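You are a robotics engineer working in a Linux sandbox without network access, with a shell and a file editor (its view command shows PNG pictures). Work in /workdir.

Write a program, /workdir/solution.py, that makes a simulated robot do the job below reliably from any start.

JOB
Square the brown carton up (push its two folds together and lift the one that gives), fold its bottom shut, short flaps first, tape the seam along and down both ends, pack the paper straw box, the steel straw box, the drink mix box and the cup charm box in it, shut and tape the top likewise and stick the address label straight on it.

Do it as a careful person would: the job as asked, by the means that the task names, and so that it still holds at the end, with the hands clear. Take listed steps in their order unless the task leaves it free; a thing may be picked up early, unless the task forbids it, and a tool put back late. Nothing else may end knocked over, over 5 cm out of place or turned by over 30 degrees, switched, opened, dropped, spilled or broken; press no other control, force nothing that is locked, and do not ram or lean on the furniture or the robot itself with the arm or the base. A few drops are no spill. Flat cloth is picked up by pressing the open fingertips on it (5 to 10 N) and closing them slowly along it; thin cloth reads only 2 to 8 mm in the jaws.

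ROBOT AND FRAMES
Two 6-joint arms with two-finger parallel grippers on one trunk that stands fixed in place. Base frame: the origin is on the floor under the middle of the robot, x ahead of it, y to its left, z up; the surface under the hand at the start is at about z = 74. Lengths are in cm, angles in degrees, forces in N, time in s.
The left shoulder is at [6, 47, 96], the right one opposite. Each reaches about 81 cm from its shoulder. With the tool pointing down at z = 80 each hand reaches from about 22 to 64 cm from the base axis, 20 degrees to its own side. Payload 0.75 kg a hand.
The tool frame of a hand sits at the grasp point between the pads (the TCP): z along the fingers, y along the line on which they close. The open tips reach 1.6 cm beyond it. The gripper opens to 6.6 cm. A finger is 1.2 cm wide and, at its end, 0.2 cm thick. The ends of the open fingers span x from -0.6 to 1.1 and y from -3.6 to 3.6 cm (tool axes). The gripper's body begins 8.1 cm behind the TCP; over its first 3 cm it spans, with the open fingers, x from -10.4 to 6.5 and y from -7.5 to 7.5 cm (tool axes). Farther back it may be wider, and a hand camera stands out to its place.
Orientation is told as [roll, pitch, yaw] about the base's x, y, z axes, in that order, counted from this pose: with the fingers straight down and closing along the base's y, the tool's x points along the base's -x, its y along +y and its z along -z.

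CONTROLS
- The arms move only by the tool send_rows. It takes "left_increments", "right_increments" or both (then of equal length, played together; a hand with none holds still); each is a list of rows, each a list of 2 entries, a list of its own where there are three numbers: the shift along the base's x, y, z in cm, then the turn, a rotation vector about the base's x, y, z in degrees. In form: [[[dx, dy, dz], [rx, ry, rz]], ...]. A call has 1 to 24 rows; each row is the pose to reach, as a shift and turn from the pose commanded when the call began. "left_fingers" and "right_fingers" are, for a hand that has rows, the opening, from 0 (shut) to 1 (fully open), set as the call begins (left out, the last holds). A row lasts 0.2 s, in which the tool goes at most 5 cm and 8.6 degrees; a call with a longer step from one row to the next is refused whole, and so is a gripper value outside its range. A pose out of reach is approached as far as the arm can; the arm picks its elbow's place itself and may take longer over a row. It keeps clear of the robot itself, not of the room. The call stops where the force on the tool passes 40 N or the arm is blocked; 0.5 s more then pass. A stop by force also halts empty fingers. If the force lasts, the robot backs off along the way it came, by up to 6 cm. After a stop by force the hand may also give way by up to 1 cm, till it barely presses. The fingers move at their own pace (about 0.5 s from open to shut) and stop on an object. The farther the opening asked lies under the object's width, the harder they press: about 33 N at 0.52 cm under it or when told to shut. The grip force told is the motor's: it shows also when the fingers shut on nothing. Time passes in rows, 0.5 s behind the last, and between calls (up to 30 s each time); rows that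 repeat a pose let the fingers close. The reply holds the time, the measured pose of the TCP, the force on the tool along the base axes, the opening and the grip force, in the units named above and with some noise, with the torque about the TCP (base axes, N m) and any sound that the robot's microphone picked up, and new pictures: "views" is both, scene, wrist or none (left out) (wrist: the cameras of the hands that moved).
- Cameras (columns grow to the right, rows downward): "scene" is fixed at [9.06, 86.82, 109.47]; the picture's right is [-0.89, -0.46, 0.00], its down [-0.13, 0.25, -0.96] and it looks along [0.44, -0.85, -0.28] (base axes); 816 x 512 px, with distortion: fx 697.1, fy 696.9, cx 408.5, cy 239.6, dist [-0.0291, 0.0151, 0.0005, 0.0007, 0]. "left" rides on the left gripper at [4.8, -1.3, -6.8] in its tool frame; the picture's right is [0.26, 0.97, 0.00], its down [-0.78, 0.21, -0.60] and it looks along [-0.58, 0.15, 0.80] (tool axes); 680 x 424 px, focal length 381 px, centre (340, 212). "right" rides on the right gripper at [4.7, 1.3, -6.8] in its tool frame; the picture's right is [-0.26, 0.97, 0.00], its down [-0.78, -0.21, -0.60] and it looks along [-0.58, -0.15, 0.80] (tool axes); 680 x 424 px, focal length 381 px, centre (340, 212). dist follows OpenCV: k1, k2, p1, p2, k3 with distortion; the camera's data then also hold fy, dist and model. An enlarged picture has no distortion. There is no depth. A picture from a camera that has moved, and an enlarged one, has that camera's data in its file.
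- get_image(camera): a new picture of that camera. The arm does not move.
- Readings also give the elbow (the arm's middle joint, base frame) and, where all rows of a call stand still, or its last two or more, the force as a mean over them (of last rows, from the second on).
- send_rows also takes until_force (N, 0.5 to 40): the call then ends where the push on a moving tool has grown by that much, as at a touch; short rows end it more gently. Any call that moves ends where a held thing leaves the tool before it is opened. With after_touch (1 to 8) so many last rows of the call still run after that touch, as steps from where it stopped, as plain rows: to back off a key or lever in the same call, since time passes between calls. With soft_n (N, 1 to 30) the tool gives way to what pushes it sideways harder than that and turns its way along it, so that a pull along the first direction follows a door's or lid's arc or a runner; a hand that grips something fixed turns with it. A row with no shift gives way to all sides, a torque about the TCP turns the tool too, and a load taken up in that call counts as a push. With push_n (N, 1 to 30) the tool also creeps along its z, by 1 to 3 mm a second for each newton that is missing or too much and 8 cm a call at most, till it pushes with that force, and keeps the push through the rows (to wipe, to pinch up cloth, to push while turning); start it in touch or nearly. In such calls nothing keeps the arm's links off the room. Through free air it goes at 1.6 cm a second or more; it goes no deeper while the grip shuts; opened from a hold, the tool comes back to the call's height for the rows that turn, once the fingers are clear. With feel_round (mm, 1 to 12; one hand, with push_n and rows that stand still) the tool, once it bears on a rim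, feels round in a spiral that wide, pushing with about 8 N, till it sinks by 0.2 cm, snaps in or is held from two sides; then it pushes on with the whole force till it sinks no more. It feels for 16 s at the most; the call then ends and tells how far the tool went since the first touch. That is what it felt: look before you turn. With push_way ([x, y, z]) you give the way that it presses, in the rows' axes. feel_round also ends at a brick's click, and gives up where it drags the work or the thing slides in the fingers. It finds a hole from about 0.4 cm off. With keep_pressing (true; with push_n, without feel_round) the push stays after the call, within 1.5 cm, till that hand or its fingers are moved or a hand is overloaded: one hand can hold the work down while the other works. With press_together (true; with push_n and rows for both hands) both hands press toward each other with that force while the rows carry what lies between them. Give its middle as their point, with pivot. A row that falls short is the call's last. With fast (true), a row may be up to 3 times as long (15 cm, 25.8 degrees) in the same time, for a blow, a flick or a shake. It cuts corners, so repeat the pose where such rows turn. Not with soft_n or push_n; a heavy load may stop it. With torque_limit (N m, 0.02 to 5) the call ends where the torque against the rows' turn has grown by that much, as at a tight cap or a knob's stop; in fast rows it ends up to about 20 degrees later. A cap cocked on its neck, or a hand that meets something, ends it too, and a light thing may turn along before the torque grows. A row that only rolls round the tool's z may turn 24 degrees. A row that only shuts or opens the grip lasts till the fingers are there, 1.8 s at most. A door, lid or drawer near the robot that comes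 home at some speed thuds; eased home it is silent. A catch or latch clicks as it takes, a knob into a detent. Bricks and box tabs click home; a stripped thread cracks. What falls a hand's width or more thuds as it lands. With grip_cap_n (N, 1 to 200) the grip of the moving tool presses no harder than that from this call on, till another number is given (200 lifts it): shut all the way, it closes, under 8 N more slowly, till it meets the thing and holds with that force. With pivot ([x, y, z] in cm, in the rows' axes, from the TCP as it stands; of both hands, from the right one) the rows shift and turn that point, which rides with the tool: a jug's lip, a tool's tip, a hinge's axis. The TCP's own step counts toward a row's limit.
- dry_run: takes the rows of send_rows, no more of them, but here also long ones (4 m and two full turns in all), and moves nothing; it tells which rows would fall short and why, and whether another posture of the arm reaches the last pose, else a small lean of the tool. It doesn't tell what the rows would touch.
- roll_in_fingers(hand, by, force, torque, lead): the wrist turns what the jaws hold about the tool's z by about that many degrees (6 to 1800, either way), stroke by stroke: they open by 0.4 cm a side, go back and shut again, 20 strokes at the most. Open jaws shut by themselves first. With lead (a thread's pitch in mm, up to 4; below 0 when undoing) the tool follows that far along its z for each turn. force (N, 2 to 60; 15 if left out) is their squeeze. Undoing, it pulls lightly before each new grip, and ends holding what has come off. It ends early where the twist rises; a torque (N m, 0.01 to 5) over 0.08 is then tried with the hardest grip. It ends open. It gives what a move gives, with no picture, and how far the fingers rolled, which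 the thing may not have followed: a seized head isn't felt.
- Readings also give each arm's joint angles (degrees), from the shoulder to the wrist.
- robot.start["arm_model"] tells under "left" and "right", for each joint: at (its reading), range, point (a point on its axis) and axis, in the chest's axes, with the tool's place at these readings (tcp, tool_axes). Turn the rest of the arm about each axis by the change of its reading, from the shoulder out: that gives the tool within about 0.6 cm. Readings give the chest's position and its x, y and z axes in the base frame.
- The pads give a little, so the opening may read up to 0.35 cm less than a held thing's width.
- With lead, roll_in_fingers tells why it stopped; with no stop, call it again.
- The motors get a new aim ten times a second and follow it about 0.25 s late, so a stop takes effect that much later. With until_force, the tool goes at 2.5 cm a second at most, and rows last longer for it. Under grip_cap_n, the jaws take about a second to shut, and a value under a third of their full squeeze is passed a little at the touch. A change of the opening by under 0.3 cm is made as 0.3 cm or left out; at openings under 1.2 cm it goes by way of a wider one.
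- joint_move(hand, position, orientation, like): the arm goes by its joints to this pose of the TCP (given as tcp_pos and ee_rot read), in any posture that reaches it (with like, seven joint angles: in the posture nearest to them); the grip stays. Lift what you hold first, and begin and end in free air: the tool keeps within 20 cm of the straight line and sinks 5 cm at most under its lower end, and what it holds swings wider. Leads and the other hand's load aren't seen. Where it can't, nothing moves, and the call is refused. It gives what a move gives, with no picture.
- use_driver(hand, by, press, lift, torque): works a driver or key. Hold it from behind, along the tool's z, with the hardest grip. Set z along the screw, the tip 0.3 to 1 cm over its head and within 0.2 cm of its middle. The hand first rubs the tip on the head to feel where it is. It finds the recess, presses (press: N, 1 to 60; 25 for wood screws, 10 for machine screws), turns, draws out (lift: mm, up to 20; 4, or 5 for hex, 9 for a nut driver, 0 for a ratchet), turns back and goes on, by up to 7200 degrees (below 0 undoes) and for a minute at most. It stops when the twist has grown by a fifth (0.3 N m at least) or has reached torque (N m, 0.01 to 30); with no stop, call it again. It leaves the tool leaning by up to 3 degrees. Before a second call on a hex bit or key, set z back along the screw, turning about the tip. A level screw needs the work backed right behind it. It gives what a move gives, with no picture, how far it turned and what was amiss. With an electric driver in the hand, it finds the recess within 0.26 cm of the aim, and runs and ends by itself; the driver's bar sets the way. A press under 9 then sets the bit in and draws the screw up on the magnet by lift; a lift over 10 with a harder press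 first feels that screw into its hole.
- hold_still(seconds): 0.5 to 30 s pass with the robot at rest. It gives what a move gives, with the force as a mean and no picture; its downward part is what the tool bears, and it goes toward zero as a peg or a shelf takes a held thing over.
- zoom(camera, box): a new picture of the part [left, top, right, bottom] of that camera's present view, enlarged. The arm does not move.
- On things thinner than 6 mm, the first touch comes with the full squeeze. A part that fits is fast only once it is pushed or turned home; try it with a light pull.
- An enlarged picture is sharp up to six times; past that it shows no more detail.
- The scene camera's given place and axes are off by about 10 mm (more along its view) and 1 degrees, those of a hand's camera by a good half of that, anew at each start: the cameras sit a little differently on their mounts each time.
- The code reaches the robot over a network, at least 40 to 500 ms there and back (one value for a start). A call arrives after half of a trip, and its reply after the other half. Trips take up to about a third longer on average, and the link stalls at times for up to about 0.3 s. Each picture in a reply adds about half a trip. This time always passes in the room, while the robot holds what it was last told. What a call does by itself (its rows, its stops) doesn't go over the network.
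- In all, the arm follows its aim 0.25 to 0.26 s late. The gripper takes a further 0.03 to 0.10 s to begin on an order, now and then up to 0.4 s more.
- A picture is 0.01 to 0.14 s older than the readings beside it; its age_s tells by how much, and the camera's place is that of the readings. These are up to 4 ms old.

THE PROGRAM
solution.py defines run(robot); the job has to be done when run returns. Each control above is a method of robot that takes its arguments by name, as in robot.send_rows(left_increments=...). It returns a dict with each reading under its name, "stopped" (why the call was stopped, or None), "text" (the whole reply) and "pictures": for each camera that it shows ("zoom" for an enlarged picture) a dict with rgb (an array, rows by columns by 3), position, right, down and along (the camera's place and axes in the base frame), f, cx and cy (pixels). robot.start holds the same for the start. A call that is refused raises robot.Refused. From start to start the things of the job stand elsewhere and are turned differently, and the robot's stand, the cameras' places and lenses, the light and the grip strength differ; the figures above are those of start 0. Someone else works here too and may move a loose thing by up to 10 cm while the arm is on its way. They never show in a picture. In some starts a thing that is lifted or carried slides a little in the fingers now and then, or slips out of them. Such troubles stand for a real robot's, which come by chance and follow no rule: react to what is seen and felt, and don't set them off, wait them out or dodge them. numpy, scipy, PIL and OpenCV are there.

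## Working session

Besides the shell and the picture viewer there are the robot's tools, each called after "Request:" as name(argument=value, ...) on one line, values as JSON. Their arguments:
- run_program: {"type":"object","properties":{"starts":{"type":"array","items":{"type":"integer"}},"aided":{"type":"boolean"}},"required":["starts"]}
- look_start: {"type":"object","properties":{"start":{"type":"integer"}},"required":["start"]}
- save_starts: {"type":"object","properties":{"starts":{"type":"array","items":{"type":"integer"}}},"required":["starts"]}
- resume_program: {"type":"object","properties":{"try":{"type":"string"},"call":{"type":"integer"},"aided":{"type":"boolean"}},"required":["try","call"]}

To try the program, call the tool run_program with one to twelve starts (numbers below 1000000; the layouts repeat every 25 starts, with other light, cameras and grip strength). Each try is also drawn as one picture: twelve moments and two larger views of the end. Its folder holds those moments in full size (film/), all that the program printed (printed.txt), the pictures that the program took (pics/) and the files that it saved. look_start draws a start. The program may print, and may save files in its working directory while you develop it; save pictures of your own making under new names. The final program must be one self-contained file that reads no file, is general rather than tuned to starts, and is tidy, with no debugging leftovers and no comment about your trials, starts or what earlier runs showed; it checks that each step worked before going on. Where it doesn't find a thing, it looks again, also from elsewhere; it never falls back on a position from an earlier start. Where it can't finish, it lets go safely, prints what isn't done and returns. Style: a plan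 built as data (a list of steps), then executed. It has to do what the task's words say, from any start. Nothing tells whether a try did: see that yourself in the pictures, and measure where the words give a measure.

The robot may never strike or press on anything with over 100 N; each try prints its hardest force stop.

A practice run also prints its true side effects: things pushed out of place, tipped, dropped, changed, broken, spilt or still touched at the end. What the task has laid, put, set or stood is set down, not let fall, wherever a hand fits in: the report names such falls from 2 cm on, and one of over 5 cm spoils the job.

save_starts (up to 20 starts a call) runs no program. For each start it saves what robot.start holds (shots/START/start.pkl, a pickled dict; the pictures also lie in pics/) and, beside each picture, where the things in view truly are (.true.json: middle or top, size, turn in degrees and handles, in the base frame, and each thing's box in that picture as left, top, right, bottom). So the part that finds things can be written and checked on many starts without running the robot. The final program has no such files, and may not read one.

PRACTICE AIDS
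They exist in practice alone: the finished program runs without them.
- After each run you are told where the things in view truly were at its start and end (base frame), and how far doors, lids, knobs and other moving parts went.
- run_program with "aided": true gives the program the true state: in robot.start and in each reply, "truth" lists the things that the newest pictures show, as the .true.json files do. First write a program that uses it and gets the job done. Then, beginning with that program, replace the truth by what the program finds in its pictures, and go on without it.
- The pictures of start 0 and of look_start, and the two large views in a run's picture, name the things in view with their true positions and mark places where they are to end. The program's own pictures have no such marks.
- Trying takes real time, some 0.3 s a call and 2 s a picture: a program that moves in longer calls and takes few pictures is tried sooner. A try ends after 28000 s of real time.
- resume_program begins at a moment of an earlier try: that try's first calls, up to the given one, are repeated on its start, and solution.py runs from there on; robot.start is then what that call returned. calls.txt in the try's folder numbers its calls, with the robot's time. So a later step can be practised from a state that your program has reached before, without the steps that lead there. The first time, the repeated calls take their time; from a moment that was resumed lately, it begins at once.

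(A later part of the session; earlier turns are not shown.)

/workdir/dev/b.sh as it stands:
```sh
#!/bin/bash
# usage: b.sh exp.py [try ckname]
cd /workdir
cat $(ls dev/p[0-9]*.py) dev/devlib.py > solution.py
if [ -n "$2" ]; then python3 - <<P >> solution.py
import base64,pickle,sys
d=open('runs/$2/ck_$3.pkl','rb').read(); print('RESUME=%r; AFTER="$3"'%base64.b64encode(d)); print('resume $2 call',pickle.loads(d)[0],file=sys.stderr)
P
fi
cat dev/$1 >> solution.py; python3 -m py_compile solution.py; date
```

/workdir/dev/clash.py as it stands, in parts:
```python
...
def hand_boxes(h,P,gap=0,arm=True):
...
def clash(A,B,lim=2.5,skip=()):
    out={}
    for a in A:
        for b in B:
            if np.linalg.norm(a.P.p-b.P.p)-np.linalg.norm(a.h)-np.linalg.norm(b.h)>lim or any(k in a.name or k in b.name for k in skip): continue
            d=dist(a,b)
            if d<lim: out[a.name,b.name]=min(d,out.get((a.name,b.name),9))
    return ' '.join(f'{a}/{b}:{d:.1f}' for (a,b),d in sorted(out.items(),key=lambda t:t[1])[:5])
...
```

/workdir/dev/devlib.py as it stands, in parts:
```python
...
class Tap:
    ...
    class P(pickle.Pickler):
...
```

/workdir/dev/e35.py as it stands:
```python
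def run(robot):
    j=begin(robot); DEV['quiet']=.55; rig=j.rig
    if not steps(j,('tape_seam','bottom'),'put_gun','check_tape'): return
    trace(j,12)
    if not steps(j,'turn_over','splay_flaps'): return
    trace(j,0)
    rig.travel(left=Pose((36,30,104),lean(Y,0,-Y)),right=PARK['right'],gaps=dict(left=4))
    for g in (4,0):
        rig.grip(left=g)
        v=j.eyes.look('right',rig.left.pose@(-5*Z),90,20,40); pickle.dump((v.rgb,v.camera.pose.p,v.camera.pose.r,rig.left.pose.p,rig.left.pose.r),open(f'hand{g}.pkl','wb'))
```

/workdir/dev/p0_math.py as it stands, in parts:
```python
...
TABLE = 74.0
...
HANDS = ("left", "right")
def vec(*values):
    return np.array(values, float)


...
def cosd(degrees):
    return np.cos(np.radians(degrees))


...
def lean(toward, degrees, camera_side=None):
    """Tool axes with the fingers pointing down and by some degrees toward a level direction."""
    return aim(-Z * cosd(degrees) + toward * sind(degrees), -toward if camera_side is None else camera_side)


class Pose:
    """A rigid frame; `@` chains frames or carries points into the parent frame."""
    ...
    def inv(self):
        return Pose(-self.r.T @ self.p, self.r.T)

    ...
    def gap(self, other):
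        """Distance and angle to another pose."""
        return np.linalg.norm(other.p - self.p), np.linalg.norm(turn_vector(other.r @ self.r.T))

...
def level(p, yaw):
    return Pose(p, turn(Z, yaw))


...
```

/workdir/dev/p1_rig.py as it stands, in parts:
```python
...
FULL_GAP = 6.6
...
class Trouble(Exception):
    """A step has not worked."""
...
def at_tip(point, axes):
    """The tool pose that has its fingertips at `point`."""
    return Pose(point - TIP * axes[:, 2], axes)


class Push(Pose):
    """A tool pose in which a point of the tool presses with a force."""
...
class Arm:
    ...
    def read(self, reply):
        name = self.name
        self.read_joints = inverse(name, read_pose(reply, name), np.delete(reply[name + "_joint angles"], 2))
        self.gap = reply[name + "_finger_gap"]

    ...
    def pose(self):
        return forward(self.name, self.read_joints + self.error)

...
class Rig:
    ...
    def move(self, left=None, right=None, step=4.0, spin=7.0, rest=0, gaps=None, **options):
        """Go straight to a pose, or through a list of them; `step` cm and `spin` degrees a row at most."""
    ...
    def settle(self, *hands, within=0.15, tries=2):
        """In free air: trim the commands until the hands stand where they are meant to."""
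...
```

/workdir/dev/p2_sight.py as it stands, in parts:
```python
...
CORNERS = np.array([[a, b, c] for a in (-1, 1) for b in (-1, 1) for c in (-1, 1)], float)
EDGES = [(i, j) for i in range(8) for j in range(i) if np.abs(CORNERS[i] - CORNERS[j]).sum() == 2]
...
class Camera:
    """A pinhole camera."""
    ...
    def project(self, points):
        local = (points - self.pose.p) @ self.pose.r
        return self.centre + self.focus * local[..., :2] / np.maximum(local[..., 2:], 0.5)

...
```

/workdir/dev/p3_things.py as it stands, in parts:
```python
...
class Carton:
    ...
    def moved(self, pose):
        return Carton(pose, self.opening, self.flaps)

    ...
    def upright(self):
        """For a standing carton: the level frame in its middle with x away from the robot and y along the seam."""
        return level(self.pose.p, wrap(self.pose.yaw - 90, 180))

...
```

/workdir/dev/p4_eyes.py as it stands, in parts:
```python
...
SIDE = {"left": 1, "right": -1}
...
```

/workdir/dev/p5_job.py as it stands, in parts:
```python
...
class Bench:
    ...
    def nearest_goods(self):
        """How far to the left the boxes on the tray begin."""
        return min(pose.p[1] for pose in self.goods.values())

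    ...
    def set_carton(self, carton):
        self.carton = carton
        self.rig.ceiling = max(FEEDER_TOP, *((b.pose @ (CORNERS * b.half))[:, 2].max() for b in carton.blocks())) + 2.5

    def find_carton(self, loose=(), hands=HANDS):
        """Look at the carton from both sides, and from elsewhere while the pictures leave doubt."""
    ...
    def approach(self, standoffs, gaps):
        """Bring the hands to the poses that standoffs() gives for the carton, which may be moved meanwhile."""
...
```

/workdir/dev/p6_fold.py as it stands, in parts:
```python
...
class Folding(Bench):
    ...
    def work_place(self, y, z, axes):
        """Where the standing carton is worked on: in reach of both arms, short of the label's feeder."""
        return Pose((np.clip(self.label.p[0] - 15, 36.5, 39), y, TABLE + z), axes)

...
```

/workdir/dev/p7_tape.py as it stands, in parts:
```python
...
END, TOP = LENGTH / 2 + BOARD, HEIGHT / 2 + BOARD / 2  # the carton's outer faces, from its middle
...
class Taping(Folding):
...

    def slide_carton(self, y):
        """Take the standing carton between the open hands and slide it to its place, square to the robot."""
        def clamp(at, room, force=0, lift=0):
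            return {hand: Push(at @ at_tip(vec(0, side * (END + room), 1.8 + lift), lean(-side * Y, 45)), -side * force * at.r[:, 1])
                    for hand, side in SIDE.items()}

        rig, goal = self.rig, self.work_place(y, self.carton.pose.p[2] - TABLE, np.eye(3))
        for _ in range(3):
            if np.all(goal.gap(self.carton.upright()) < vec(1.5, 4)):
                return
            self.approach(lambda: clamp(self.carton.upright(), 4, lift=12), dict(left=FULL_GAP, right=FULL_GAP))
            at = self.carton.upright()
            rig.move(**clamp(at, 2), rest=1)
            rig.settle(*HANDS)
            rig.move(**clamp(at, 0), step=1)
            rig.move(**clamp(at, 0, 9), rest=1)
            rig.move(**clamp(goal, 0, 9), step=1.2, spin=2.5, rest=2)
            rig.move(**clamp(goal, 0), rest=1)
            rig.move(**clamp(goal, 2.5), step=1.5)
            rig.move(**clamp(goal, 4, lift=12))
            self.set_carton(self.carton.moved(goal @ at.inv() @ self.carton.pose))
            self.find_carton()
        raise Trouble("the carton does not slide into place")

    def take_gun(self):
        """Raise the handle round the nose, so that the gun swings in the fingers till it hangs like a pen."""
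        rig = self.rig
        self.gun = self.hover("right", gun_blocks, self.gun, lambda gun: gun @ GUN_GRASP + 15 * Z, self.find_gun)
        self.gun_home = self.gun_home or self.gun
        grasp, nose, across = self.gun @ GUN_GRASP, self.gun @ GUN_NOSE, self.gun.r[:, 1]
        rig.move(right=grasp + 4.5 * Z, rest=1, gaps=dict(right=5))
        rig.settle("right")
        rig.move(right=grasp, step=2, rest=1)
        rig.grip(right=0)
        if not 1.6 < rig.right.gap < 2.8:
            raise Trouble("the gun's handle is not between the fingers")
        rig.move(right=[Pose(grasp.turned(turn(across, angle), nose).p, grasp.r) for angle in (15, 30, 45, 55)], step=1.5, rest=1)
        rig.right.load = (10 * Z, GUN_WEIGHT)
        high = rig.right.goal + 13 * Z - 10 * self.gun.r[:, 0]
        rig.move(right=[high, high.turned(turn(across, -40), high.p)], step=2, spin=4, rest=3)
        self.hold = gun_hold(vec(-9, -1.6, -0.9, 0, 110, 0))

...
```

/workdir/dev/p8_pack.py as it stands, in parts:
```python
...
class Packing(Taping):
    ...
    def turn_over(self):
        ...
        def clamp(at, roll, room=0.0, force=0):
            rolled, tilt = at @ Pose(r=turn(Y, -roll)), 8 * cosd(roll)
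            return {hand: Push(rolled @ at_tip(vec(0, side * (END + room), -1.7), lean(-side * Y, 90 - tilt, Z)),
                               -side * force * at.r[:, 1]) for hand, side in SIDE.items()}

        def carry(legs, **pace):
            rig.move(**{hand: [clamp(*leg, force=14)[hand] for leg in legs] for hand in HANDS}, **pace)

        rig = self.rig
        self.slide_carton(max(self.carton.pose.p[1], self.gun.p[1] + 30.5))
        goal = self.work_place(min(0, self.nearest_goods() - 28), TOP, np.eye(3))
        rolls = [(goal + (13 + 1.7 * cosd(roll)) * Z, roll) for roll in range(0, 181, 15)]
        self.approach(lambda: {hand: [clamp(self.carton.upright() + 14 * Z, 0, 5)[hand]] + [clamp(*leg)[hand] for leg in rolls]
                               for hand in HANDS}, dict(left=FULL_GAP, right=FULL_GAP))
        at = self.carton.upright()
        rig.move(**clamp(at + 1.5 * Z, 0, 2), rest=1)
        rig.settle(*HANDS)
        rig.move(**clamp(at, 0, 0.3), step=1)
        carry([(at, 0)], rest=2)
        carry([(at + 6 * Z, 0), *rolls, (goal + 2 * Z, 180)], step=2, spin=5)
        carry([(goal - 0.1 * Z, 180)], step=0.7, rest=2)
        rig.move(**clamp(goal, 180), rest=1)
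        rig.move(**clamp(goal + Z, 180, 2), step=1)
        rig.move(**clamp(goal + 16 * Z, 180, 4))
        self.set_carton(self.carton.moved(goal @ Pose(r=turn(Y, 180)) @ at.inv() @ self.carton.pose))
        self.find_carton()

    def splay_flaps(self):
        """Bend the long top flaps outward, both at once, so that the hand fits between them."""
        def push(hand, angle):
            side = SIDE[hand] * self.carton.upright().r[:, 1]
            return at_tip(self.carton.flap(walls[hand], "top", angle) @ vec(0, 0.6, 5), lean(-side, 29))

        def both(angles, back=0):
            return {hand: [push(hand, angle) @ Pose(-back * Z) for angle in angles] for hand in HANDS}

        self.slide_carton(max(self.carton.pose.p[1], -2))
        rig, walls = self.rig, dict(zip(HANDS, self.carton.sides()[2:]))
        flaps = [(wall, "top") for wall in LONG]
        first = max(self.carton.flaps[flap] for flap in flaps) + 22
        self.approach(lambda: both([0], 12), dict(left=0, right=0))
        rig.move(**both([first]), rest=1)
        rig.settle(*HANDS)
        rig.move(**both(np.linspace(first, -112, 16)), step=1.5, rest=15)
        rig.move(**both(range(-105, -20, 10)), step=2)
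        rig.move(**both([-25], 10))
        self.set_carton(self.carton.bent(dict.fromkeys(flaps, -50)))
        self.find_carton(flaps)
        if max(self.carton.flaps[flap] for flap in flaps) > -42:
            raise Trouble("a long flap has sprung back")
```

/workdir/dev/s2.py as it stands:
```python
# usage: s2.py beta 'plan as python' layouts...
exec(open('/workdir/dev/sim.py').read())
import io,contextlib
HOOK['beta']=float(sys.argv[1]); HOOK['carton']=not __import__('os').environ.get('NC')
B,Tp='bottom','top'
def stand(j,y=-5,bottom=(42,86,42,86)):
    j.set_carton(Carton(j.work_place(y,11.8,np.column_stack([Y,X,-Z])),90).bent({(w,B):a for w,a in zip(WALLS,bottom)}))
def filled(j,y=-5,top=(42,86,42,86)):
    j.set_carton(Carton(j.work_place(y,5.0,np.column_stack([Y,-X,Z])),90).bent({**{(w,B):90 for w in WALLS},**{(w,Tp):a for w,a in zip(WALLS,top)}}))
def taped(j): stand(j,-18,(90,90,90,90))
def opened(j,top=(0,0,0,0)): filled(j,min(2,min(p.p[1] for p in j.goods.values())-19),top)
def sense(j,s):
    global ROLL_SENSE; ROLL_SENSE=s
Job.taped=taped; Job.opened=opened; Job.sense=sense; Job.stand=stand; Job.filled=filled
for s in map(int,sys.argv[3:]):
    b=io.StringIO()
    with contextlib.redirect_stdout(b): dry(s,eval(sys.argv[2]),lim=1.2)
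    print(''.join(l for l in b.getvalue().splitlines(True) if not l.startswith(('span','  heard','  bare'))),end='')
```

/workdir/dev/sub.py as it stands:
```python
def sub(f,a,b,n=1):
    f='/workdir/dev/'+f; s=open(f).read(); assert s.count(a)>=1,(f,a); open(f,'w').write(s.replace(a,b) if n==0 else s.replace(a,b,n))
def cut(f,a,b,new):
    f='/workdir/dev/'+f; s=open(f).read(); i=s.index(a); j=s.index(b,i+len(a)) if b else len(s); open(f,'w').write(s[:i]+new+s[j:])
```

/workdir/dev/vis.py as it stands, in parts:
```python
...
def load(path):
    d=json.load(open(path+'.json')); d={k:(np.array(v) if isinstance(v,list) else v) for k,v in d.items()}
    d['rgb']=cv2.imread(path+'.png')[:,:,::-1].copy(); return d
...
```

```bash
cd /workdir; cut -c1-230 runs/093_start6/printed.txt | head -32; grep -n "heard\|left the tool" runs/092_start6/printed.txt
```

```text
carton #403 sup=0.61 p=[37.9 -8.4 85.8] yaw=90 ez=-1.00 o=88 b=90,90,95,90 ERR=[ 0.4  0.3 -0.1][-0. -0.  0.] o-2 bb5
== turn_over
L402 #409 ez=-1.00 z=85.9 | tip=[ 16.1   0.3 -12.1] ax=[0. 8.] e=[ 0.   0.  -0.1] q=[106.  64.  43.] F=[ 0. -1.  4.] | tip=[-15.6   0.3 -12.3] ax=[-0.  8.] e=[-0.1  0.   0. ] q=[87. 82. 41.] F=[2. 1. 4.]
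L1466 #411 ez=-1.00 z=85.9 | tip=[13.2  0.4  0.3] ax=[0. 8.] e=[0.  0.1 0. ] q=[117.  67.  25.] F=[-6.  4.  5.] | tip=[-12.7   0.4   0.2] ax=[-0.  8.] e=[-0.  -0.2  0. ] q=[95. 80. 19.] F=[-5. -2.  5.]
L1466 #413 ez=-1.00 z=85.9 | tip=[13.1  0.4  0.3] ax=[0. 8.] e=[ 0.1  0.  -0. ] q=[117.  67.  25.] F=[-5.  6.  6.] | tip=[-12.7   0.5   0.3] ax=[-0.  8.] e=[ 0.  -0.1  0. ] q=[95. 80. 19.] F=[-6. -2.  5.]
L1468 #416 ez=-1.00 z=85.9 | tip=[11.5  0.4  1.8] ax=[0. 8.] e=[0. 0. 0.] q=[119.  67.  25.] F=[-5.  6.  6.] | tip=[-10.9   0.4   1.8] ax=[-0.  8.] e=[-0.  0. -0.] q=[98. 79. 17.] F=[-6. -3.  5.]
L1457 #418 ez=-1.00 z=85.9 | tip=[11.3  0.4  1.8] ax=[1. 8.] e=[0.2 0.1 0. ] q=[119.  66.  25.] F=[-9. 14.  6.] | tip=[-10.7   0.5   1.8] ax=[-0.  8.] e=[ 0.1 -0.1 -0. ] q=[98. 79. 18.] F=[-5. -9.  6.]
L1457 #420 ez=-1.00 z=85.9 | tip=[11.3  0.3  1.8] ax=[1. 7.] e=[0.2 0.1 0.1] q=[119.  66.  25.] F=[-8. 12.  5.] | tip=[-10.7   0.5   1.8] ax=[-0.  8.] e=[ 0.1 -0.1 -0. ] q=[98. 79. 18.] F=[ -5. -10.   4.]
L1457 #422 ez=-1.00 z=92.5 | tip=[11.3  0.4  1.8] ax=[1. 8.] e=[ 0.2 -0.   0.2] q=[114.  64.  32.] F=[ 7. -1. -7.] | tip=[-10.6   0.4   1.8] ax=[-0.  7.] e=[ 0.1 -0.2  0.2] q=[99. 76. 28.] F=[-3. -8. -6.]
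L1457 #424 ez=-1.00 z=94.0 | tip=[11.3  0.3  1.8] ax=[1. 8.] e=[0.2 0.  0.2] q=[106.  70.  33.] F=[ 8.  2. -8.] | tip=[-10.6   0.3   1.8] ax=[-0.  8.] e=[ 0.1 -0.1  0.2] q=[106.  70.  33.] F=[ -8. -11.   4.]
L1457 #426 ez=-0.97 z=93.8 | tip=[11.3  0.3  1.8] ax=[1. 7.] e=[0.3 0.1 0.2] q=[108.  69.  17.] F=[ 8.  3. -4.] | tip=[-10.6   0.3   1.9] ax=[-0.  8.] e=[ 0.1 -0.1  0.1] q=[108.  69.  17.] F=[ 4. -6.  3.]
L1457 #428 ez=-0.88 z=93.6 | tip=[11.3  0.3  1.9] ax=[1. 7.] e=[0.2 0.1 0. ] q=[111.  70.   0.] F=[3. 5. 4.] | tip=[-10.6   0.3   1.9] ax=[-0.  6.] e=[-0.  -0.1  0.1] q=[111.  70.   0.] F=[ 2. -7.  4.]
L1457 #430 ez=-0.73 z=93.3 | tip=[11.3  0.3  2. ] ax=[1. 6.] e=[0.2 0.2 0. ] q=[113.  72. -16.] F=[-6.  8.  4.] | tip=[-10.5   0.2   2. ] ax=[-0.  5.] e=[-0.1  0.1  0. ] q=[113.  72. -16.] F=[-9. -9.  4.]
L1457 #432 ez=-0.53 z=92.9 | tip=[11.3  0.3  2. ] ax=[0. 4.] e=[0.3 0.1 0.1] q=[113.  75. -32.] F=[-6.  8.  4.] | tip=[-10.5   0.1   2. ] ax=[-0.  4.] e=[ 0.   0.1 -0.1] q=[113.  75. -32.] F=[-8. -8.  4.]
L1457 #434 ez=-0.29 z=92.5 | tip=[11.2  0.2  2. ] ax=[0. 3.] e=[0.1 0.1 0.1] q=[112.  77. -46.] F=[-8.  8.  5.] | tip=[-10.5  -0.    2. ] ax=[-0.  1.] e=[-0.1  0.1 -0.1] q=[112.  77. -46.] F=[-7. -6.  4.]
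L1457 #436 ez=-0.03 z=92.0 | tip=[11.2  0.1  2.1] ax=[0. 0.] e=[0.2 0.  0.1] q=[110.  78. -60.] F=[-6.  7.  5.] | tip=[-10.5  -0.1   2. ] ax=[-0. -1.] e=[-0.1  0.1 -0.2] q=[110.  78. -60.] F=[-8. -8.  4.]
L1457 #438 ez=0.23 z=91.5 | tip=[11.2  0.1  2.1] ax=[ 0. -2.] e=[ 0.1 -0.   0.1] q=[107.  79. -74.] F=[-8.  6.  5.] | tip=[-10.5  -0.2   1.9] ax=[-0. -2.] e=[ 0.   0.  -0.2] q=[107.  79. -74.] F=[-9. -7.  4.]
L1457 #440 ez=0.47 z=91.2 | tip=[11.2  0.   2.1] ax=[-0. -4.] e=[ 0.1 -0.1  0.1] q=[105.  78. -87.] F=[-1.  4. -6.] | tip=[-10.5  -0.3   1.9] ax=[-0. -3.] e=[ 0.2 -0.  -0.1] q=[105.  78. -87.] F=[-1. -5. -7.]
L1457 #442 ez=0.69 z=90.9 | tip=[11.2 -0.1  2. ] ax=[-0. -6.] e=[ 0.2 -0.1  0.1] q=[ 103.   76. -100.] F=[ 8.  1. -7.] | tip=[-10.5  -0.3   1.8] ax=[-0. -4.] e=[ 0.3 -0.   0.1] q=[ 103.   76. -100.] F=[ 8. -2. -8.]
L1457 #444 ez=0.85 z=90.7 | tip=[11.2 -0.1  2. ] ax=[-0. -8.] e=[ 0.1 -0.   0.1] q=[ 102.   74. -115.] F=[ 9.  1. -7.] | tip=[-10.5  -0.3   1.7] ax=[-0. -6.] e=[ 0.2 -0.   0.2] q=[ 102.   74. -115.] F=[ 8. -3. -7.]
L1457 #446 ez=0.96 z=90.5 | tip=[11.2 -0.1  1.9] ax=[-0. -9.] e=[ 0.2 -0.   0.1] q=[ 103.   72. -130.] F=[ 9.  2. -8.] | tip=[-10.5  -0.3   1.6] ax=[ 0. -6.] e=[ 0.2 -0.   0.2] q=[ 103.   72. -130.] F=[ 9. -2. -6.]
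L1457 #448 ez=1.00 z=90.5 | tip=[11.2 -0.1  1.9] ax=[-1. -9.] e=[ 0.2 -0.   0.2] q=[ 106.   70. -147.] F=[ 9.  3. -6.] | tip=[-10.5  -0.3   1.5] ax=[ 0. -6.] e=[ 0.2 -0.   0.2] q=[ 106.   70. -147.] F=[ 9. -2. -7.]
L1457 #450 ez=1.00 z=83.0 | tip=[11.2 -0.1  1.9] ax=[-0. -9.] e=[ 0.1 -0.   0.1] q=[ 109.   73. -157.] F=[-6.  8.  5.] | tip=[-10.5  -0.3   1.5] ax=[ 0. -7.] e=[ 0.1 -0.   0.2] q=[ 109.   73. -157.] F=[-6. -9.  5.]
L1457 #452 ez=1.00 z=81.2 | tip=[11.2 -0.1  1.9] ax=[-0. -9.] e=[0.1 0.  0.1] q=[ 110.   74. -159.] F=[-6.  9.  6.] | tip=[-10.6  -0.3   1.5] ax=[ 0. -6.] e=[ 0.1 -0.   0.2] q=[ 110.   74. -159.] F=[-6. -9.  6.]
L1457 #454 ez=1.00 z=79.2 | tip=[11.2 -0.1  1.9] ax=[-0. -8.] e=[ 0.2 -0.   0.4] q=[ 110.   75. -162.] F=[-7. 10.  8.] | tip=[-10.5  -0.3   1.5] ax=[ 0. -7.] e=[ 0.2 -0.1  0.2] q=[ 110.   75. -162.] F=[ -7. -11.   7.]
L1457 #456 ez=1.00 z=79.2 | tip=[11.2 -0.1  1.9] ax=[-0. -8.] e=[ 0.2 -0.   0.4] q=[ 110.   75. -162.] F=[-7.  9.  8.] | tip=[-10.5  -0.3   1.5] ax=[ 0. -7.] e=[ 0.2 -0.1  0.2] q=[ 110.   75. -162.] F=[ -6. -10.   5.]
L1472 #458 ez=1.00 z=79.2 | tip=[11.2 -0.1  1.8] ax=[-0. -8.] e=[ 0.3 -0.   0.1] q=[ 110.   75. -161.] F=[-2.  3.  2.] | tip=[-10.5  -0.3   1.4] ax=[ 0. -7.] e=[ 0.3 -0.1  0.1] q=[ 110.   75. -161.] F=[-0. -4. -0.]
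L1473 #460 ez=1.00 z=79.0 | tip=[13.1  0.1  2.5] ax=[-0. -8.] e=[-0.  -0.1 -0.2] q=[ 108.   76. -161.] F=[ 5. -3. -9.] | tip=[-12.4   0.1   2.6] ax=[ 1. -8.] e=[-0.2  0.1 -0.1] q=[ 108.   76. -161.] F=[ 6.  3. -9.]
L1474 #462 ez=1.00 z=79.0 | tip=[15.2 -0.1 17.8] ax=[-0. -8.] e=[0.2 0.  0.2] q=[  99.   72. -140.] F=[ 8. -3. -5.] | tip=[-14.4   0.   17.7] ax=[ 0. -8.] e=[-0.1  0.1  0.1] q=[  99.   72. -140.] F=[ 4.  2. -5.]
carton #468 sup=0.66 p=[39.2 -0.1 79. ] yaw=89 ez=1.00 o=88 b=90,90,95,90 ERR=[ 0.1  0.3 -0. ][-0. -0. -1.] o-2 
```

```bash
cd /workdir; cat > /tmp/ed.py <<'E'
exec(open('/workdir/dev/sub.py').read())
sub('p8_pack.py',"8 * cosd(roll)","np.interp(roll, [0, 50, 130, 180], [9, 0, 0, -4])")
sub('p8_pack.py',"side * (END + room), -1.7)","side * (END + room), -1.9)")
sub('p8_pack.py',"force=14)[hand]","force=25)[hand]")
sub('p8_pack.py',"goal = self.work_place(min(0, self.nearest_goods() - 28), TOP, np.eye(3))","goal = Pose((37, min(0, self.nearest_goods() - 28), TABLE + TOP))")
sub('p8_pack.py',"rolls = [(goal + (13 + 1.7 * cosd(roll)) * Z, roll) for roll in range(0, 181, 15)]","rolls = [(goal + np.interp(roll, [0, 120, 180], [12.5, 11, 4.5]) * Z, roll) for roll in range(0, 181, 15)]")
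sub('p8_pack.py',"carry([(at + 6 * Z, 0), *rolls, (goal + 2 * Z, 180)], step=2, spin=5)","carry([(at + 5.5 * Z, 0), *rolls, (goal + 1.5 * Z, 180)], step=1.5, spin=5)")
E
python3 /tmp/ed.py; NC=1 python3 dev/s2.py 112 "['taped','turn_over']" 0 2 3 5 6 10 16 20 23| cut -c1-200; sed -i "s/trace(j,12)/trace(j,22)/" dev/e35.py; dev/b.sh e35.py 087_start6 check_tape
```

```text
0 rows 290 flips [] 
    turn_over: r.d405/table:1.0@135 l.d405/table:1.0@135 l.cam/table:1.1@204 r.cam/table:1.1@204
2 rows 292 flips [] 
    turn_over: l.wrist/cup:0.7@206 r.d405/g.handle:0.7@131 l.palm/cup:0.9@206 l.d405/table:1.0@134 r.d405/table:1.0@134 l.cam/table:1.1@206
3 rows 185 flips [] 
    turn_over: l.wrist/cup:0.7@100 l.palm/cup:0.9@100 l.d405/table:1.0@31 r.d405/table:1.0@31 l.cam/table:1.1@100 r.cam/table:1.1@100
5 rows 274 flips [] 
    turn_over: r.d405/g.handle:0.7@125 l.wrist/cup:0.9@197 r.d405/table:1.0@131 l.d405/table:1.0@131 l.cam/table:1.1@197 r.cam/table:1.1@197
6 rows 274 flips [] 
    turn_over: r.d405/g.handle:0.7@125 l.wrist/cup:1.0@197 l.d405/table:1.0@131 r.d405/table:1.0@131 l.cam/table:1.1@197 r.cam/table:1.1@197
10 rows 188 flips [] 
    turn_over: l.wrist/cup:0.7@104 l.palm/cup:0.9@104 l.d405/table:1.0@32 r.d405/table:1.0@32 l.cam/table:1.1@104 r.cam/table:1.1@104
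16 rows 286 flips [] 
    park: r.reach:0.8@0 
    turn_over: r.d405/label:0.4@166 l.wrist/cup:0.7@202 r.d405/g.handle:0.7@127 l.palm/cup:1.0@202 l.d405/table:1.0@133 r.d405/table:1.0@133
20 rows 186 flips [] 
    turn_over: l.wrist/cup:0.7@105 l.palm/cup:0.8@105 l.cam/tray:0.9@114 l.d405/table:1.0@33 r.d405/table:1.0@33 r.cam/table:1.1@105
23 rows 186 flips [] 
    turn_over: l.wrist/cup:0.7@104 l.palm/cup:0.8@104 l.d405/table:1.0@32 r.d405/table:1.0@32 l.cam/table:1.1@104 r.cam/table:1.1@104
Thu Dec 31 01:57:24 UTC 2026resume 087_start6 call 386
```

Request:
resume_program(try="087_start6", call=386, aided=true)

```text
start 6: the program ran to its end; ended at 886 s after 134 calls; force stops 0; side effects: none; picture: runs/094_start6/film.png
truly, at the start (base frame, cm): brown carton middle [46.4, 9.2, 74.2], turned -80.0 degrees; paper straw box middle [45.8, 50.0, 76.0], turned -7.0 degrees; brown carton inside top [42.3, 8.4, 81.3], turned -80.0 degrees; steel straw box middle [44.9, 42.8, 75.6], turned -7.0 degrees; drink mix box middle [49.2, 34.8, 76.2], turned -7.0 degrees; cup charm box middle [38.9, 36.1, 75.9], turned -7.0 degrees; address label middle [54.4, -22.0, 81.5], turned -90.0 degrees; red tape gun middle [44.9, -39.5, 76.9], turned 5.0 degrees; white goods tray middle [44.9, 42.7, 74.6], turned -97.0 degrees; brown carton left bottom flap middle [37.9, 11.2, 74.8], turned to 0.0 degrees (shut 90.0, open 0.0); brown carton left wall middle [45.8, 12.6, 74.8], turned to 2.0 degrees (shut 90.0, open 0.0); brown carton front bottom flap middle [38.2, 7.7, 74.2], turned to 0.0 degrees (shut 90.0, open 0.0); brown carton left top flap middle [53.7, 14.0, 74.8], turned to 0.0 degrees (shut 90.0, open 0.0); brown carton front top flap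 middle [54.7, 10.6, 74.2], turned to 0.0 degrees (shut 90.0, open 0.0)
truly, at the end (base frame, cm): brown carton middle [44.2, -0.4, 79.0], turned -90.0 degrees; paper straw box middle [45.8, 50.0, 76.0], turned -7.0 degrees; brown carton inside top [37.0, -0.4, 74.8], turned -90.0 degrees; steel straw box middle [44.9, 42.8, 75.6], turned -7.0 degrees; drink mix box middle [49.2, 34.8, 76.2], turned -7.0 degrees; cup charm box middle [38.9, 36.1, 75.9], turned -7.0 degrees; address label middle [54.4, -22.0, 81.5], turned -90.0 degrees; brown carton left top flap middle [37.0, 10.3, 87.0], turned to 0.0 degrees (shut 90.0, open 0.0); brown carton right top flap middle [37.0, -11.1, 87.0], turned to 0.0 degrees (shut 90.0, open 0.0); brown carton back top flap middle [29.8, -0.4, 87.4], turned to 0.0 degrees (shut 90.0, open 0.0); brown carton left wall middle [37.0, 10.3, 79.0], turned to 90.1 degrees (shut 90.0, open 0.0); brown carton right wall middle [37.0, -11.1, 79.0], turned to 90.1 degrees (shut 90.0, open 0.0); brown carton front top flap middle [44.1, -0.4, 87.4], turned to 1.0 degrees (shut 90.0, open 0.0); brown carton back wall middle [29.8, -0.4, 79.0], turned to 89.9 degrees (shut 90.0, open 0.0); brown carton left bottom flap middle [37.0, 6.7, 74.6], turned to 89.9 degrees (shut 90.0, open 0.0); brown carton right bottom flap middle [37.0, -7.5, 74.6], turned to 89.9 degrees (shut 90.0, open 0.0)
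truly, parts that move: brown carton left bottom flap turns from 90 (shut) to 0 (open) degrees: 0 at the start, 0 to 90 on the way, 89.9 at the end; brown carton left wall turns from 90 (shut) to 0 (open) degrees: 2 at the start, 2 to 90.2 on the way, 90.1 at the end; brown carton front bottom flap turns from 90 (shut) to 0 (open) degrees: 0 at the start, 0 to 90.3 on the way, 90.2 at the end; brown carton left top flap turns from 90 (shut) to 0 (open) degrees: 0 at the start, 0 to 0 on the way, 0 at the end; brown carton front top flap turns from 90 (shut) to 0 (open) degrees: 0 at the start, 0 to 1.4 on the way, 1 at the end; brown carton right bottom flap turns from 90 (shut) to 0 (open) degrees: 90 at the start, 89.9 to 90 on the way, 89.9 at the end; brown carton right wall turns from 90 (shut) to 0 (open) degrees: 90.2 at the start, 90.1 to 90.2 on the way, 90.1 at the end; brown carton back bottom flap turns from 90 (shut) to 0 (open) degrees: 90.3 at the start, 90.2 to 90.3 on the way, 90.2 at the end
37.  -0.3 79. ] yaw=89 ez=1.00 o=90 b=90,90,90,90
  true turn_1474 #438 p=[37.  -0.3 79. ] yaw=89 ez=1.00 o=90 b=90,90,90,90
carton #444 sup=0.71 p=[37.2 -0.  79. ] yaw=89 ez=1.00 o=88 b=90,90,95,90 ERR=[ 0.2  0.3 -0. ][ 0.  0. -0.] o-2 
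== splay_flaps
  true grip402 #449 p=[37.  -0.3 79. ] yaw=89 ez=1.00 o=90 b=90,90,90,90
  true slide1290 #451 p=[37.  -0.3 79. ] yaw=89 ez=1.00 o=90 b=90,90,90,90
  true slide1292 #455 p=[37.  -0.4 79. ] yaw=89 ez=1.00 o=90 b=90,90,90,90
  true slide1293 #457 p=[37.  -0.4 79. ] yaw=89 ez=1.00 o=90 b=90,90,90,90
  true slide1294 #459 p=[37.  -0.4 79. ] yaw=90 ez=1.00 o=90 b=90,90,90,90
  true slide1295 #461 p=[37.  -0.4 79. ] yaw=90 ez=1.00 o=90 b=90,90,90,90
  true slide1296 #463 p=[37.  -0.4 79. ] yaw=90 ez=1.00 o=90 b=90,90,90,90
  true slide1297 #465 p=[37.  -0.4 79. ] yaw=90 ez=1.00 o=90 b=90,90,90,90
carton #469 sup=0.67 p=[37.2 -0.1 79. ] yaw=90 ez=1.00 o=89 b=90,90,95,90 ERR=[ 0.2  0.3 -0. ][ 0.  0. -0.] o-1 
  true grip402 #474 p=[37.  -0.4 79. ] yaw=90 ez=1.00 o=90 b=90,90,90,90
  true slide1290 #476 p=[37.  -0.4 79. ] yaw=90 ez=1.00 o=90 b=90,90,90,90
  true slide1292 #480 p=[37.  -0.5 79. ] yaw=90 ez=1.00 o=90 b=90,90,90,90
  true slide1293 #482 p=[37.  -0.5 79. ] yaw=90 ez=1.00 o=90 b=90,90,90,90
  true slide1294 #484 p=[37.  -0.5 79. ] yaw=90 ez=1.00 o=90 b=90,90,90,90
  true slide1295 #486 p=[37.  -0.5 79. ] yaw=90 ez=1.00 o=90 b=90,90,90,90
  true slide1296 #488 p=[37.  -0.5 79. ] yaw=90 ez=1.00 o=90 b=90,90,90,90
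  true slide1297 #490 p=[37.  -0.5 79. ] yaw=90 ez=1.00 o=90 b=90,90,90,90
carton #494 sup=0.67 p=[37.1 -0.2 79. ] yaw=90 ez=1.00 o=89 b=90,90,95,90 ERR=[ 0.1  0.3 -0. ][ 0.  0. -0.] o-2 
  true grip402 #499 p=[37.  -0.5 79. ] yaw=90 ez=1.00 o=90 b=90,90,90,90
  true slide1290 #501 p=[37.  -0.5 79. ] yaw=90 ez=1.00 o=90 b=90,90,90,90
  true slide1292 #505 p=[37.  -0.5 79. ] yaw=90 ez=1.00 o=90 b=90,90,90,90
  true slide1293 #507 p=[37.  -0.5 79. ] yaw=90 ez=1.00 o=90 b=90,90,90,90
  true slide1294 #509 p=[37.  -0.4 79. ] yaw=90 ez=1.00 o=90 b=90,90,90,90
  true slide1295 #511 p=[37.  -0.4 79. ] yaw=90 ez=1.00 o=90 b=90,90,90,90
  true slide1296 #513 p=[37.  -0.4 79. ] yaw=90 ez=1.00 o=90 b=90,90,90,90
  true slide1297 #515 p=[37.  -0.4 79. ] yaw=90 ez=1.00 o=90 b=90,90,90,90
carton #519 sup=0.67 p=[37.2 -0.1 79. ] yaw=90 ez=1.00 o=89 b=90,90,95,90 ERR=[ 0.2  0.3 -0. ][ 0.  0. -0.] o-1 
TROUBLE the carton does not slide into place
  true end #520 p=[37.  -0.4 79. ] yaw=90 ez=1.00 o=90 b=90,90,95,90
```

```bash
cd /workdir; cat > /tmp/ed.py <<'E'
exec(open('/workdir/dev/sub.py').read())
cut('p7_tape.py','    def slide_carton(self','    def take_gun','''    def slide_carton(self, y, slack=1.5):
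        """Take the standing carton between the open hands and slide it to its place, square to the robot.

        Only fingertips that stand square to a wall have a hold on it, so the hand with more room lies level.
        """
        def clamp(at, room, force=0, lift=0):
            return {hand: Push(at @ at_tip(vec(0, side * (END + room), 3 + lift), lean(-side * Y, 85 if hand == flat and not lift else 45)),
                               -side * force * at.r[:, 1]) for hand, side in SIDE.items()}

        rig, goal = self.rig, self.work_place(y, self.carton.pose.p[2] - TABLE, np.eye(3))
        for attempt in range(4):
            if np.all(goal.gap(self.carton.upright()) < vec(slack, 4)):
                return
            if attempt == 3:
                raise Trouble("the carton does not slide into place")
            flat = "left" if max(y, self.carton.pose.p[1]) < self.nearest_goods() - 27 else "right"
            self.approach(lambda: clamp(self.carton.upright(), 4, lift=11), dict(left=FULL_GAP, right=FULL_GAP))
            at = self.carton.upright()
            rig.move(**clamp(at, 2), rest=1)
            rig.settle(*HANDS)
            rig.move(**clamp(at, 0), step=1)
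            rig.move(**clamp(at, 0, 16), rest=1)
            rig.move(**clamp(goal, 0, 16), step=1.2, spin=2.5, rest=2)
            rig.move(**clamp(goal, 0), rest=1)
            rig.move(**clamp(goal, 2.5), step=1.5)
            rig.move(**clamp(goal, 4, lift=11))
            self.set_carton(self.carton.moved(goal @ at.inv() @ self.carton.pose))
            self.find_carton()

''')
sub('p8_pack.py','self.slide_carton(max(self.carton.pose.p[1], -2))','self.slide_carton(np.clip(self.carton.pose.p[1], -2, 0), 3)')
sub('p5_job.py','return min(pose.p[1] for pose in self.goods.values())','return min((pose.p[1] for pose in self.goods.values()), default=np.inf)')
E
python3 /tmp/ed.py; NC=1 python3 dev/s2.py 112 "['stand',('slide_carton',-18),'taped','turn_over','splay_flaps']" $(seq 0 24) | cut -c1-200 | grep -v "^    turn_over"; dev/b.sh e35.py 094_start6 turn_over
```

```text
0 rows 501 flips [] 
1 rows 478 flips [] 
2 rows 503 flips [] 
3 rows 503 flips [] 
4 rows 504 flips [] 
5 rows 485 flips [] 
6 rows 485 flips [] 
7 rows 463 flips [] 
8 rows 420 flips [] 
9 rows 466 flips [] 
    splay_flaps: r.rail/label:1.0@24
10 rows 425 flips [] 
11 rows 466 flips [] 
12 rows 507 flips [] 
13 rows 461 flips [] 
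14 rows 503 flips [] 
15 rows 462 flips [] 
16 rows 474 flips [] 
    park: r.reach:0.8@0 
17 rows 504 flips [] 
18 rows 474 flips [] 
19 rows 463 flips [] 
20 rows 381 flips [] 
21 rows 381 flips [] 
22 rows 503 flips [] 
23 rows 423 flips [] 
24 rows 383 flips [] 
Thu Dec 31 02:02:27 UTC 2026resume 094_start6 call 444
```

```bash
cd /workdir; sed -i "s/'turn_over','splay_flaps'/'turn_over',('slide_carton',-1),'splay_flaps'/; s/if not steps(j,('tape_seam','bottom'),'put_gun','check_tape'): return/pass/; s/trace(j,22)/trace(j,8)/" dev/e35.py; cat dev/e35.py; dev/b.sh e35.py 094_start6 turn_over
```

```text
def run(robot):
    j=begin(robot); DEV['quiet']=.55; rig=j.rig
    pass
    trace(j,8)
    if not steps(j,'turn_over',('slide_carton',-1),'splay_flaps'): return
    trace(j,0)
    rig.travel(left=Pose((36,30,104),lean(Y,0,-Y)),right=PARK['right'],gaps=dict(left=4))
    for g in (4,0):
        rig.grip(left=g)
        v=j.eyes.look('right',rig.left.pose@(-5*Z),90,20,40); pickle.dump((v.rgb,v.camera.pose.p,v.camera.pose.r,rig.left.pose.p,rig.left.pose.r),open(f'hand{g}.pkl','wb'))
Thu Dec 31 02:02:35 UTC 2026resume 094_start6 call 444
```

Request:
resume_program(try="094_start6", call=444, aided=true)

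```text
start 6: the program ran to its end; ended at 894 s after 64 calls; force stops 0; side effects: none; picture: runs/095_start6/film.png
truly, at the start (base frame, cm): brown carton middle [46.4, 9.2, 74.2], turned -80.0 degrees; paper straw box middle [45.8, 50.0, 76.0], turned -7.0 degrees; brown carton inside top [42.3, 8.4, 81.3], turned -80.0 degrees; steel straw box middle [44.9, 42.8, 75.6], turned -7.0 degrees; drink mix box middle [49.2, 34.8, 76.2], turned -7.0 degrees; cup charm box middle [38.9, 36.1, 75.9], turned -7.0 degrees; address label middle [54.4, -22.0, 81.5], turned -90.0 degrees; red tape gun middle [44.9, -39.5, 76.9], turned 5.0 degrees; white goods tray middle [44.9, 42.7, 74.6], turned -97.0 degrees; brown carton left bottom flap middle [37.9, 11.2, 74.8], turned to 0.0 degrees (shut 90.0, open 0.0); brown carton left wall middle [45.8, 12.6, 74.8], turned to 2.0 degrees (shut 90.0, open 0.0); brown carton front bottom flap middle [38.2, 7.7, 74.2], turned to 0.0 degrees (shut 90.0, open 0.0); brown carton left top flap middle [53.7, 14.0, 74.8], turned to 0.0 degrees (shut 90.0, open 0.0); brown carton front top flap middle [54.7, 10.6, 74.2], turned to 0.0 degrees (shut 90.0, open 0.0)
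truly, at the end (base frame, cm): brown carton middle [46.2, -0.4, 79.0], turned -87.0 degrees; paper straw box middle [45.8, 50.0, 76.0], turned -7.0 degrees; brown carton inside top [39.0, -0.8, 74.8], turned -87.0 degrees; steel straw box middle [44.9, 42.8, 75.6], turned -7.0 degrees; drink mix box middle [49.2, 34.8, 76.2], turned -7.0 degrees; cup charm box middle [38.9, 36.1, 75.9], turned -7.0 degrees; address label middle [54.4, -22.0, 81.5], turned -90.0 degrees; brown carton left top flap middle [38.5, 9.9, 87.0], turned to 0.0 degrees (shut 90.0, open 0.0); brown carton left wall middle [38.5, 9.9, 79.0], turned to 90.1 degrees (shut 90.0, open 0.0); white goods tray middle [44.9, 42.7, 74.6], turned -97.0 degrees; brown carton right top flap middle [39.5, -11.4, 87.0], turned to 0.0 degrees (shut 90.0, open 0.0); brown carton back top flap middle [28.7, -1.2, 85.5], turned to -61.2 degrees (shut 90.0, open 0.0); brown carton front top flap middle [49.1, -0.3, 85.9], turned to -54.0 degrees (shut 90.0, open 0.0); brown carton left bottom flap middle [38.6, 6.4, 74.6], turned to 89.9 degrees (shut 90.0, open 0.0); brown carton back wall middle [31.8, -1.1, 79.0], turned to 89.9 degrees (shut 90.0, open 0.0); brown carton back bottom flap middle [35.4, -0.9, 74.2], turned to 90.2 degrees (shut 90.0, open 0.0)
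truly, parts that move: brown carton left bottom flap turns from 90 (shut) to 0 (open) degrees: 0 at the start, 0 to 90 on the way, 89.9 at the end; brown carton left wall turns from 90 (shut) to 0 (open) degrees: 2 at the start, 2 to 90.2 on the way, 90.1 at the end; brown carton front bottom flap turns from 90 (shut) to 0 (open) degrees: 0 at the start, 0 to 90.3 on the way, 90.2 at the end; brown carton left top flap turns from 90 (shut) to 0 (open) degrees: 0 at the start, 0 to 0 on the way, 0 at the end; brown carton front top flap turns from 90 (shut) to 0 (open) degrees: 0 at the start, -95 to 1.4 on the way, -54 at the end; brown carton right bottom flap turns from 90 (shut) to 0 (open) degrees: 90 at the start, 89.9 to 90 on the way, 89.9 at the end; brown carton right wall turns from 90 (shut) to 0 (open) degrees: 90.2 at the start, 90.1 to 90.2 on the way, 90.1 at the end; brown carton back bottom flap turns from 90 (shut) to 0 (open) degrees: 90.3 at the start, 90.2 to 90.3 on the way, 90.2 at the end
== slide_carton -1
  true grip402 #449 p=[37.  -0.3 79. ] yaw=89 ez=1.00 o=90 b=90,90,95,90
  true slide1296 #451 p=[37.  -0.3 79. ] yaw=89 ez=1.00 o=90 b=90,90,95,90
  true slide1298 #453 p=[37.1 -0.4 79. ] yaw=89 ez=1.00 o=90 b=90,90,95,90
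  true slide1299 #455 p=[37.2 -0.3 79. ] yaw=89 ez=1.00 o=90 b=90,90,95,90
  true slide1300 #457 p=[39.3 -1.  79. ] yaw=90 ez=1.00 o=90 b=90,90,95,90
  true slide1301 #459 p=[39.2 -1.2 79. ] yaw=90 ez=1.00 o=90 b=90,90,95,90
  true slide1302 #461 p=[39.2 -1.3 79. ] yaw=90 ez=1.00 o=90 b=90,90,95,90
  true slide1303 #463 p=[39.2 -1.3 79. ] yaw=90 ez=1.00 o=90 b=90,90,95,90
carton #467 sup=0.66 p=[39.4 -1.  79. ] yaw=89 ez=1.00 o=88 b=90,90,95,90 ERR=[ 0.2  0.3 -0. ][ 0.  0. -1.] o-2 
== splay_flaps
glance #470 sup=0.02 p=[39.7 -8.3 79. ] yaw=89 ez=1.00 o=88 b=90,90,95,90 ERR=[ 0.5 -7.  -0. ][ 0.  0. -1.] o-2 
carton #474 sup=0.70 p=[39.4 -0.9 79. ] yaw=90 ez=1.00 o=89 b=90,90,95,90 ERR=[ 0.2  0.3 -0. ][ 0.  0. -0.] o-2 
  true grip402 #477 p=[39.2 -1.3 79. ] yaw=90 ez=1.00 o=90 b=90,90,95,90
  true splay1497 #479 p=[39.2 -1.3 79. ] yaw=90 ez=1.00 o=90 b=90,90,90,90
  true splay1499 #483 p=[39.1 -0.5 79. ] yaw=94 ez=1.00 o=90 b=90,90,90,90 t=-23,0,-21,0
  true splay1499 #485 p=[39.1 -0.6 79. ] yaw=94 ez=1.00 o=90 b=90,90,90,90 t=-93,0,-105,0
  true splay1499 #487 p=[39.1 -0.6 79. ] yaw=94 ez=1.00 o=90 b=90,90,90,90 t=-94,0,-106,0
  true splay1499 #489 p=[39.1 -0.6 79. ] yaw=94 ez=1.00 o=90 b=90,90,90,90 t=-95,0,-107,0
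  true splay1500 #491 p=[39.  -0.7 79. ] yaw=93 ez=1.00 o=90 b=90,90,90,90 t=-54,0,-61,0
  true splay1500 #493 p=[39.  -0.7 79. ] yaw=93 ez=1.00 o=90 b=90,90,90,90 t=-54,0,-61,0
  true splay1501 #495 p=[39.  -0.8 79. ] yaw=93 ez=1.00 o=90 b=90,90,90,90 t=-54,0,-61,0
carton #499 sup=0.75 p=[39.2 -0.4 79. ] yaw=93 ez=1.00 o=91 b=90,90,95,90 t=-49,0,-60,0 ERR=[ 0.2  0.3 -0. ][0. 0. 1.] o1 ft5
```

```bash
cd /workdir; cat > /tmp/v.py <<'E'
exec(open('/workdir/dev/clash.py').read())
ims=[]
for g in (4,0):
    rgb,cp,cr,p,r=pickle.load(open(f'/workdir/runs/095_start6/hand{g}.pkl','rb')); cam=Camera(Pose(cp,cr),381,vec(339.5,211.5)); im=cv2.resize(rgb,None,fx=2,fy=2,interpolation=cv2.INTER_CUBIC); im=(255*(im/255)**.6).astype(np.uint8)
    for b in hand_boxes('left',Pose(p,r),g,False):
        q=(cam.project(b.P@(CORNERS*b.h))*2+1).astype(int)
        for i,k in EDGES: cv2.line(im,tuple(map(int,q[i])),tuple(map(int,q[k])),(255,0,0),1)
    ims.append(im[:,250:1100,::-1])
cv2.imwrite('/workdir/m.png',np.hstack(ims))
E
python3 /tmp/v.py
```

```text
(no output)
```

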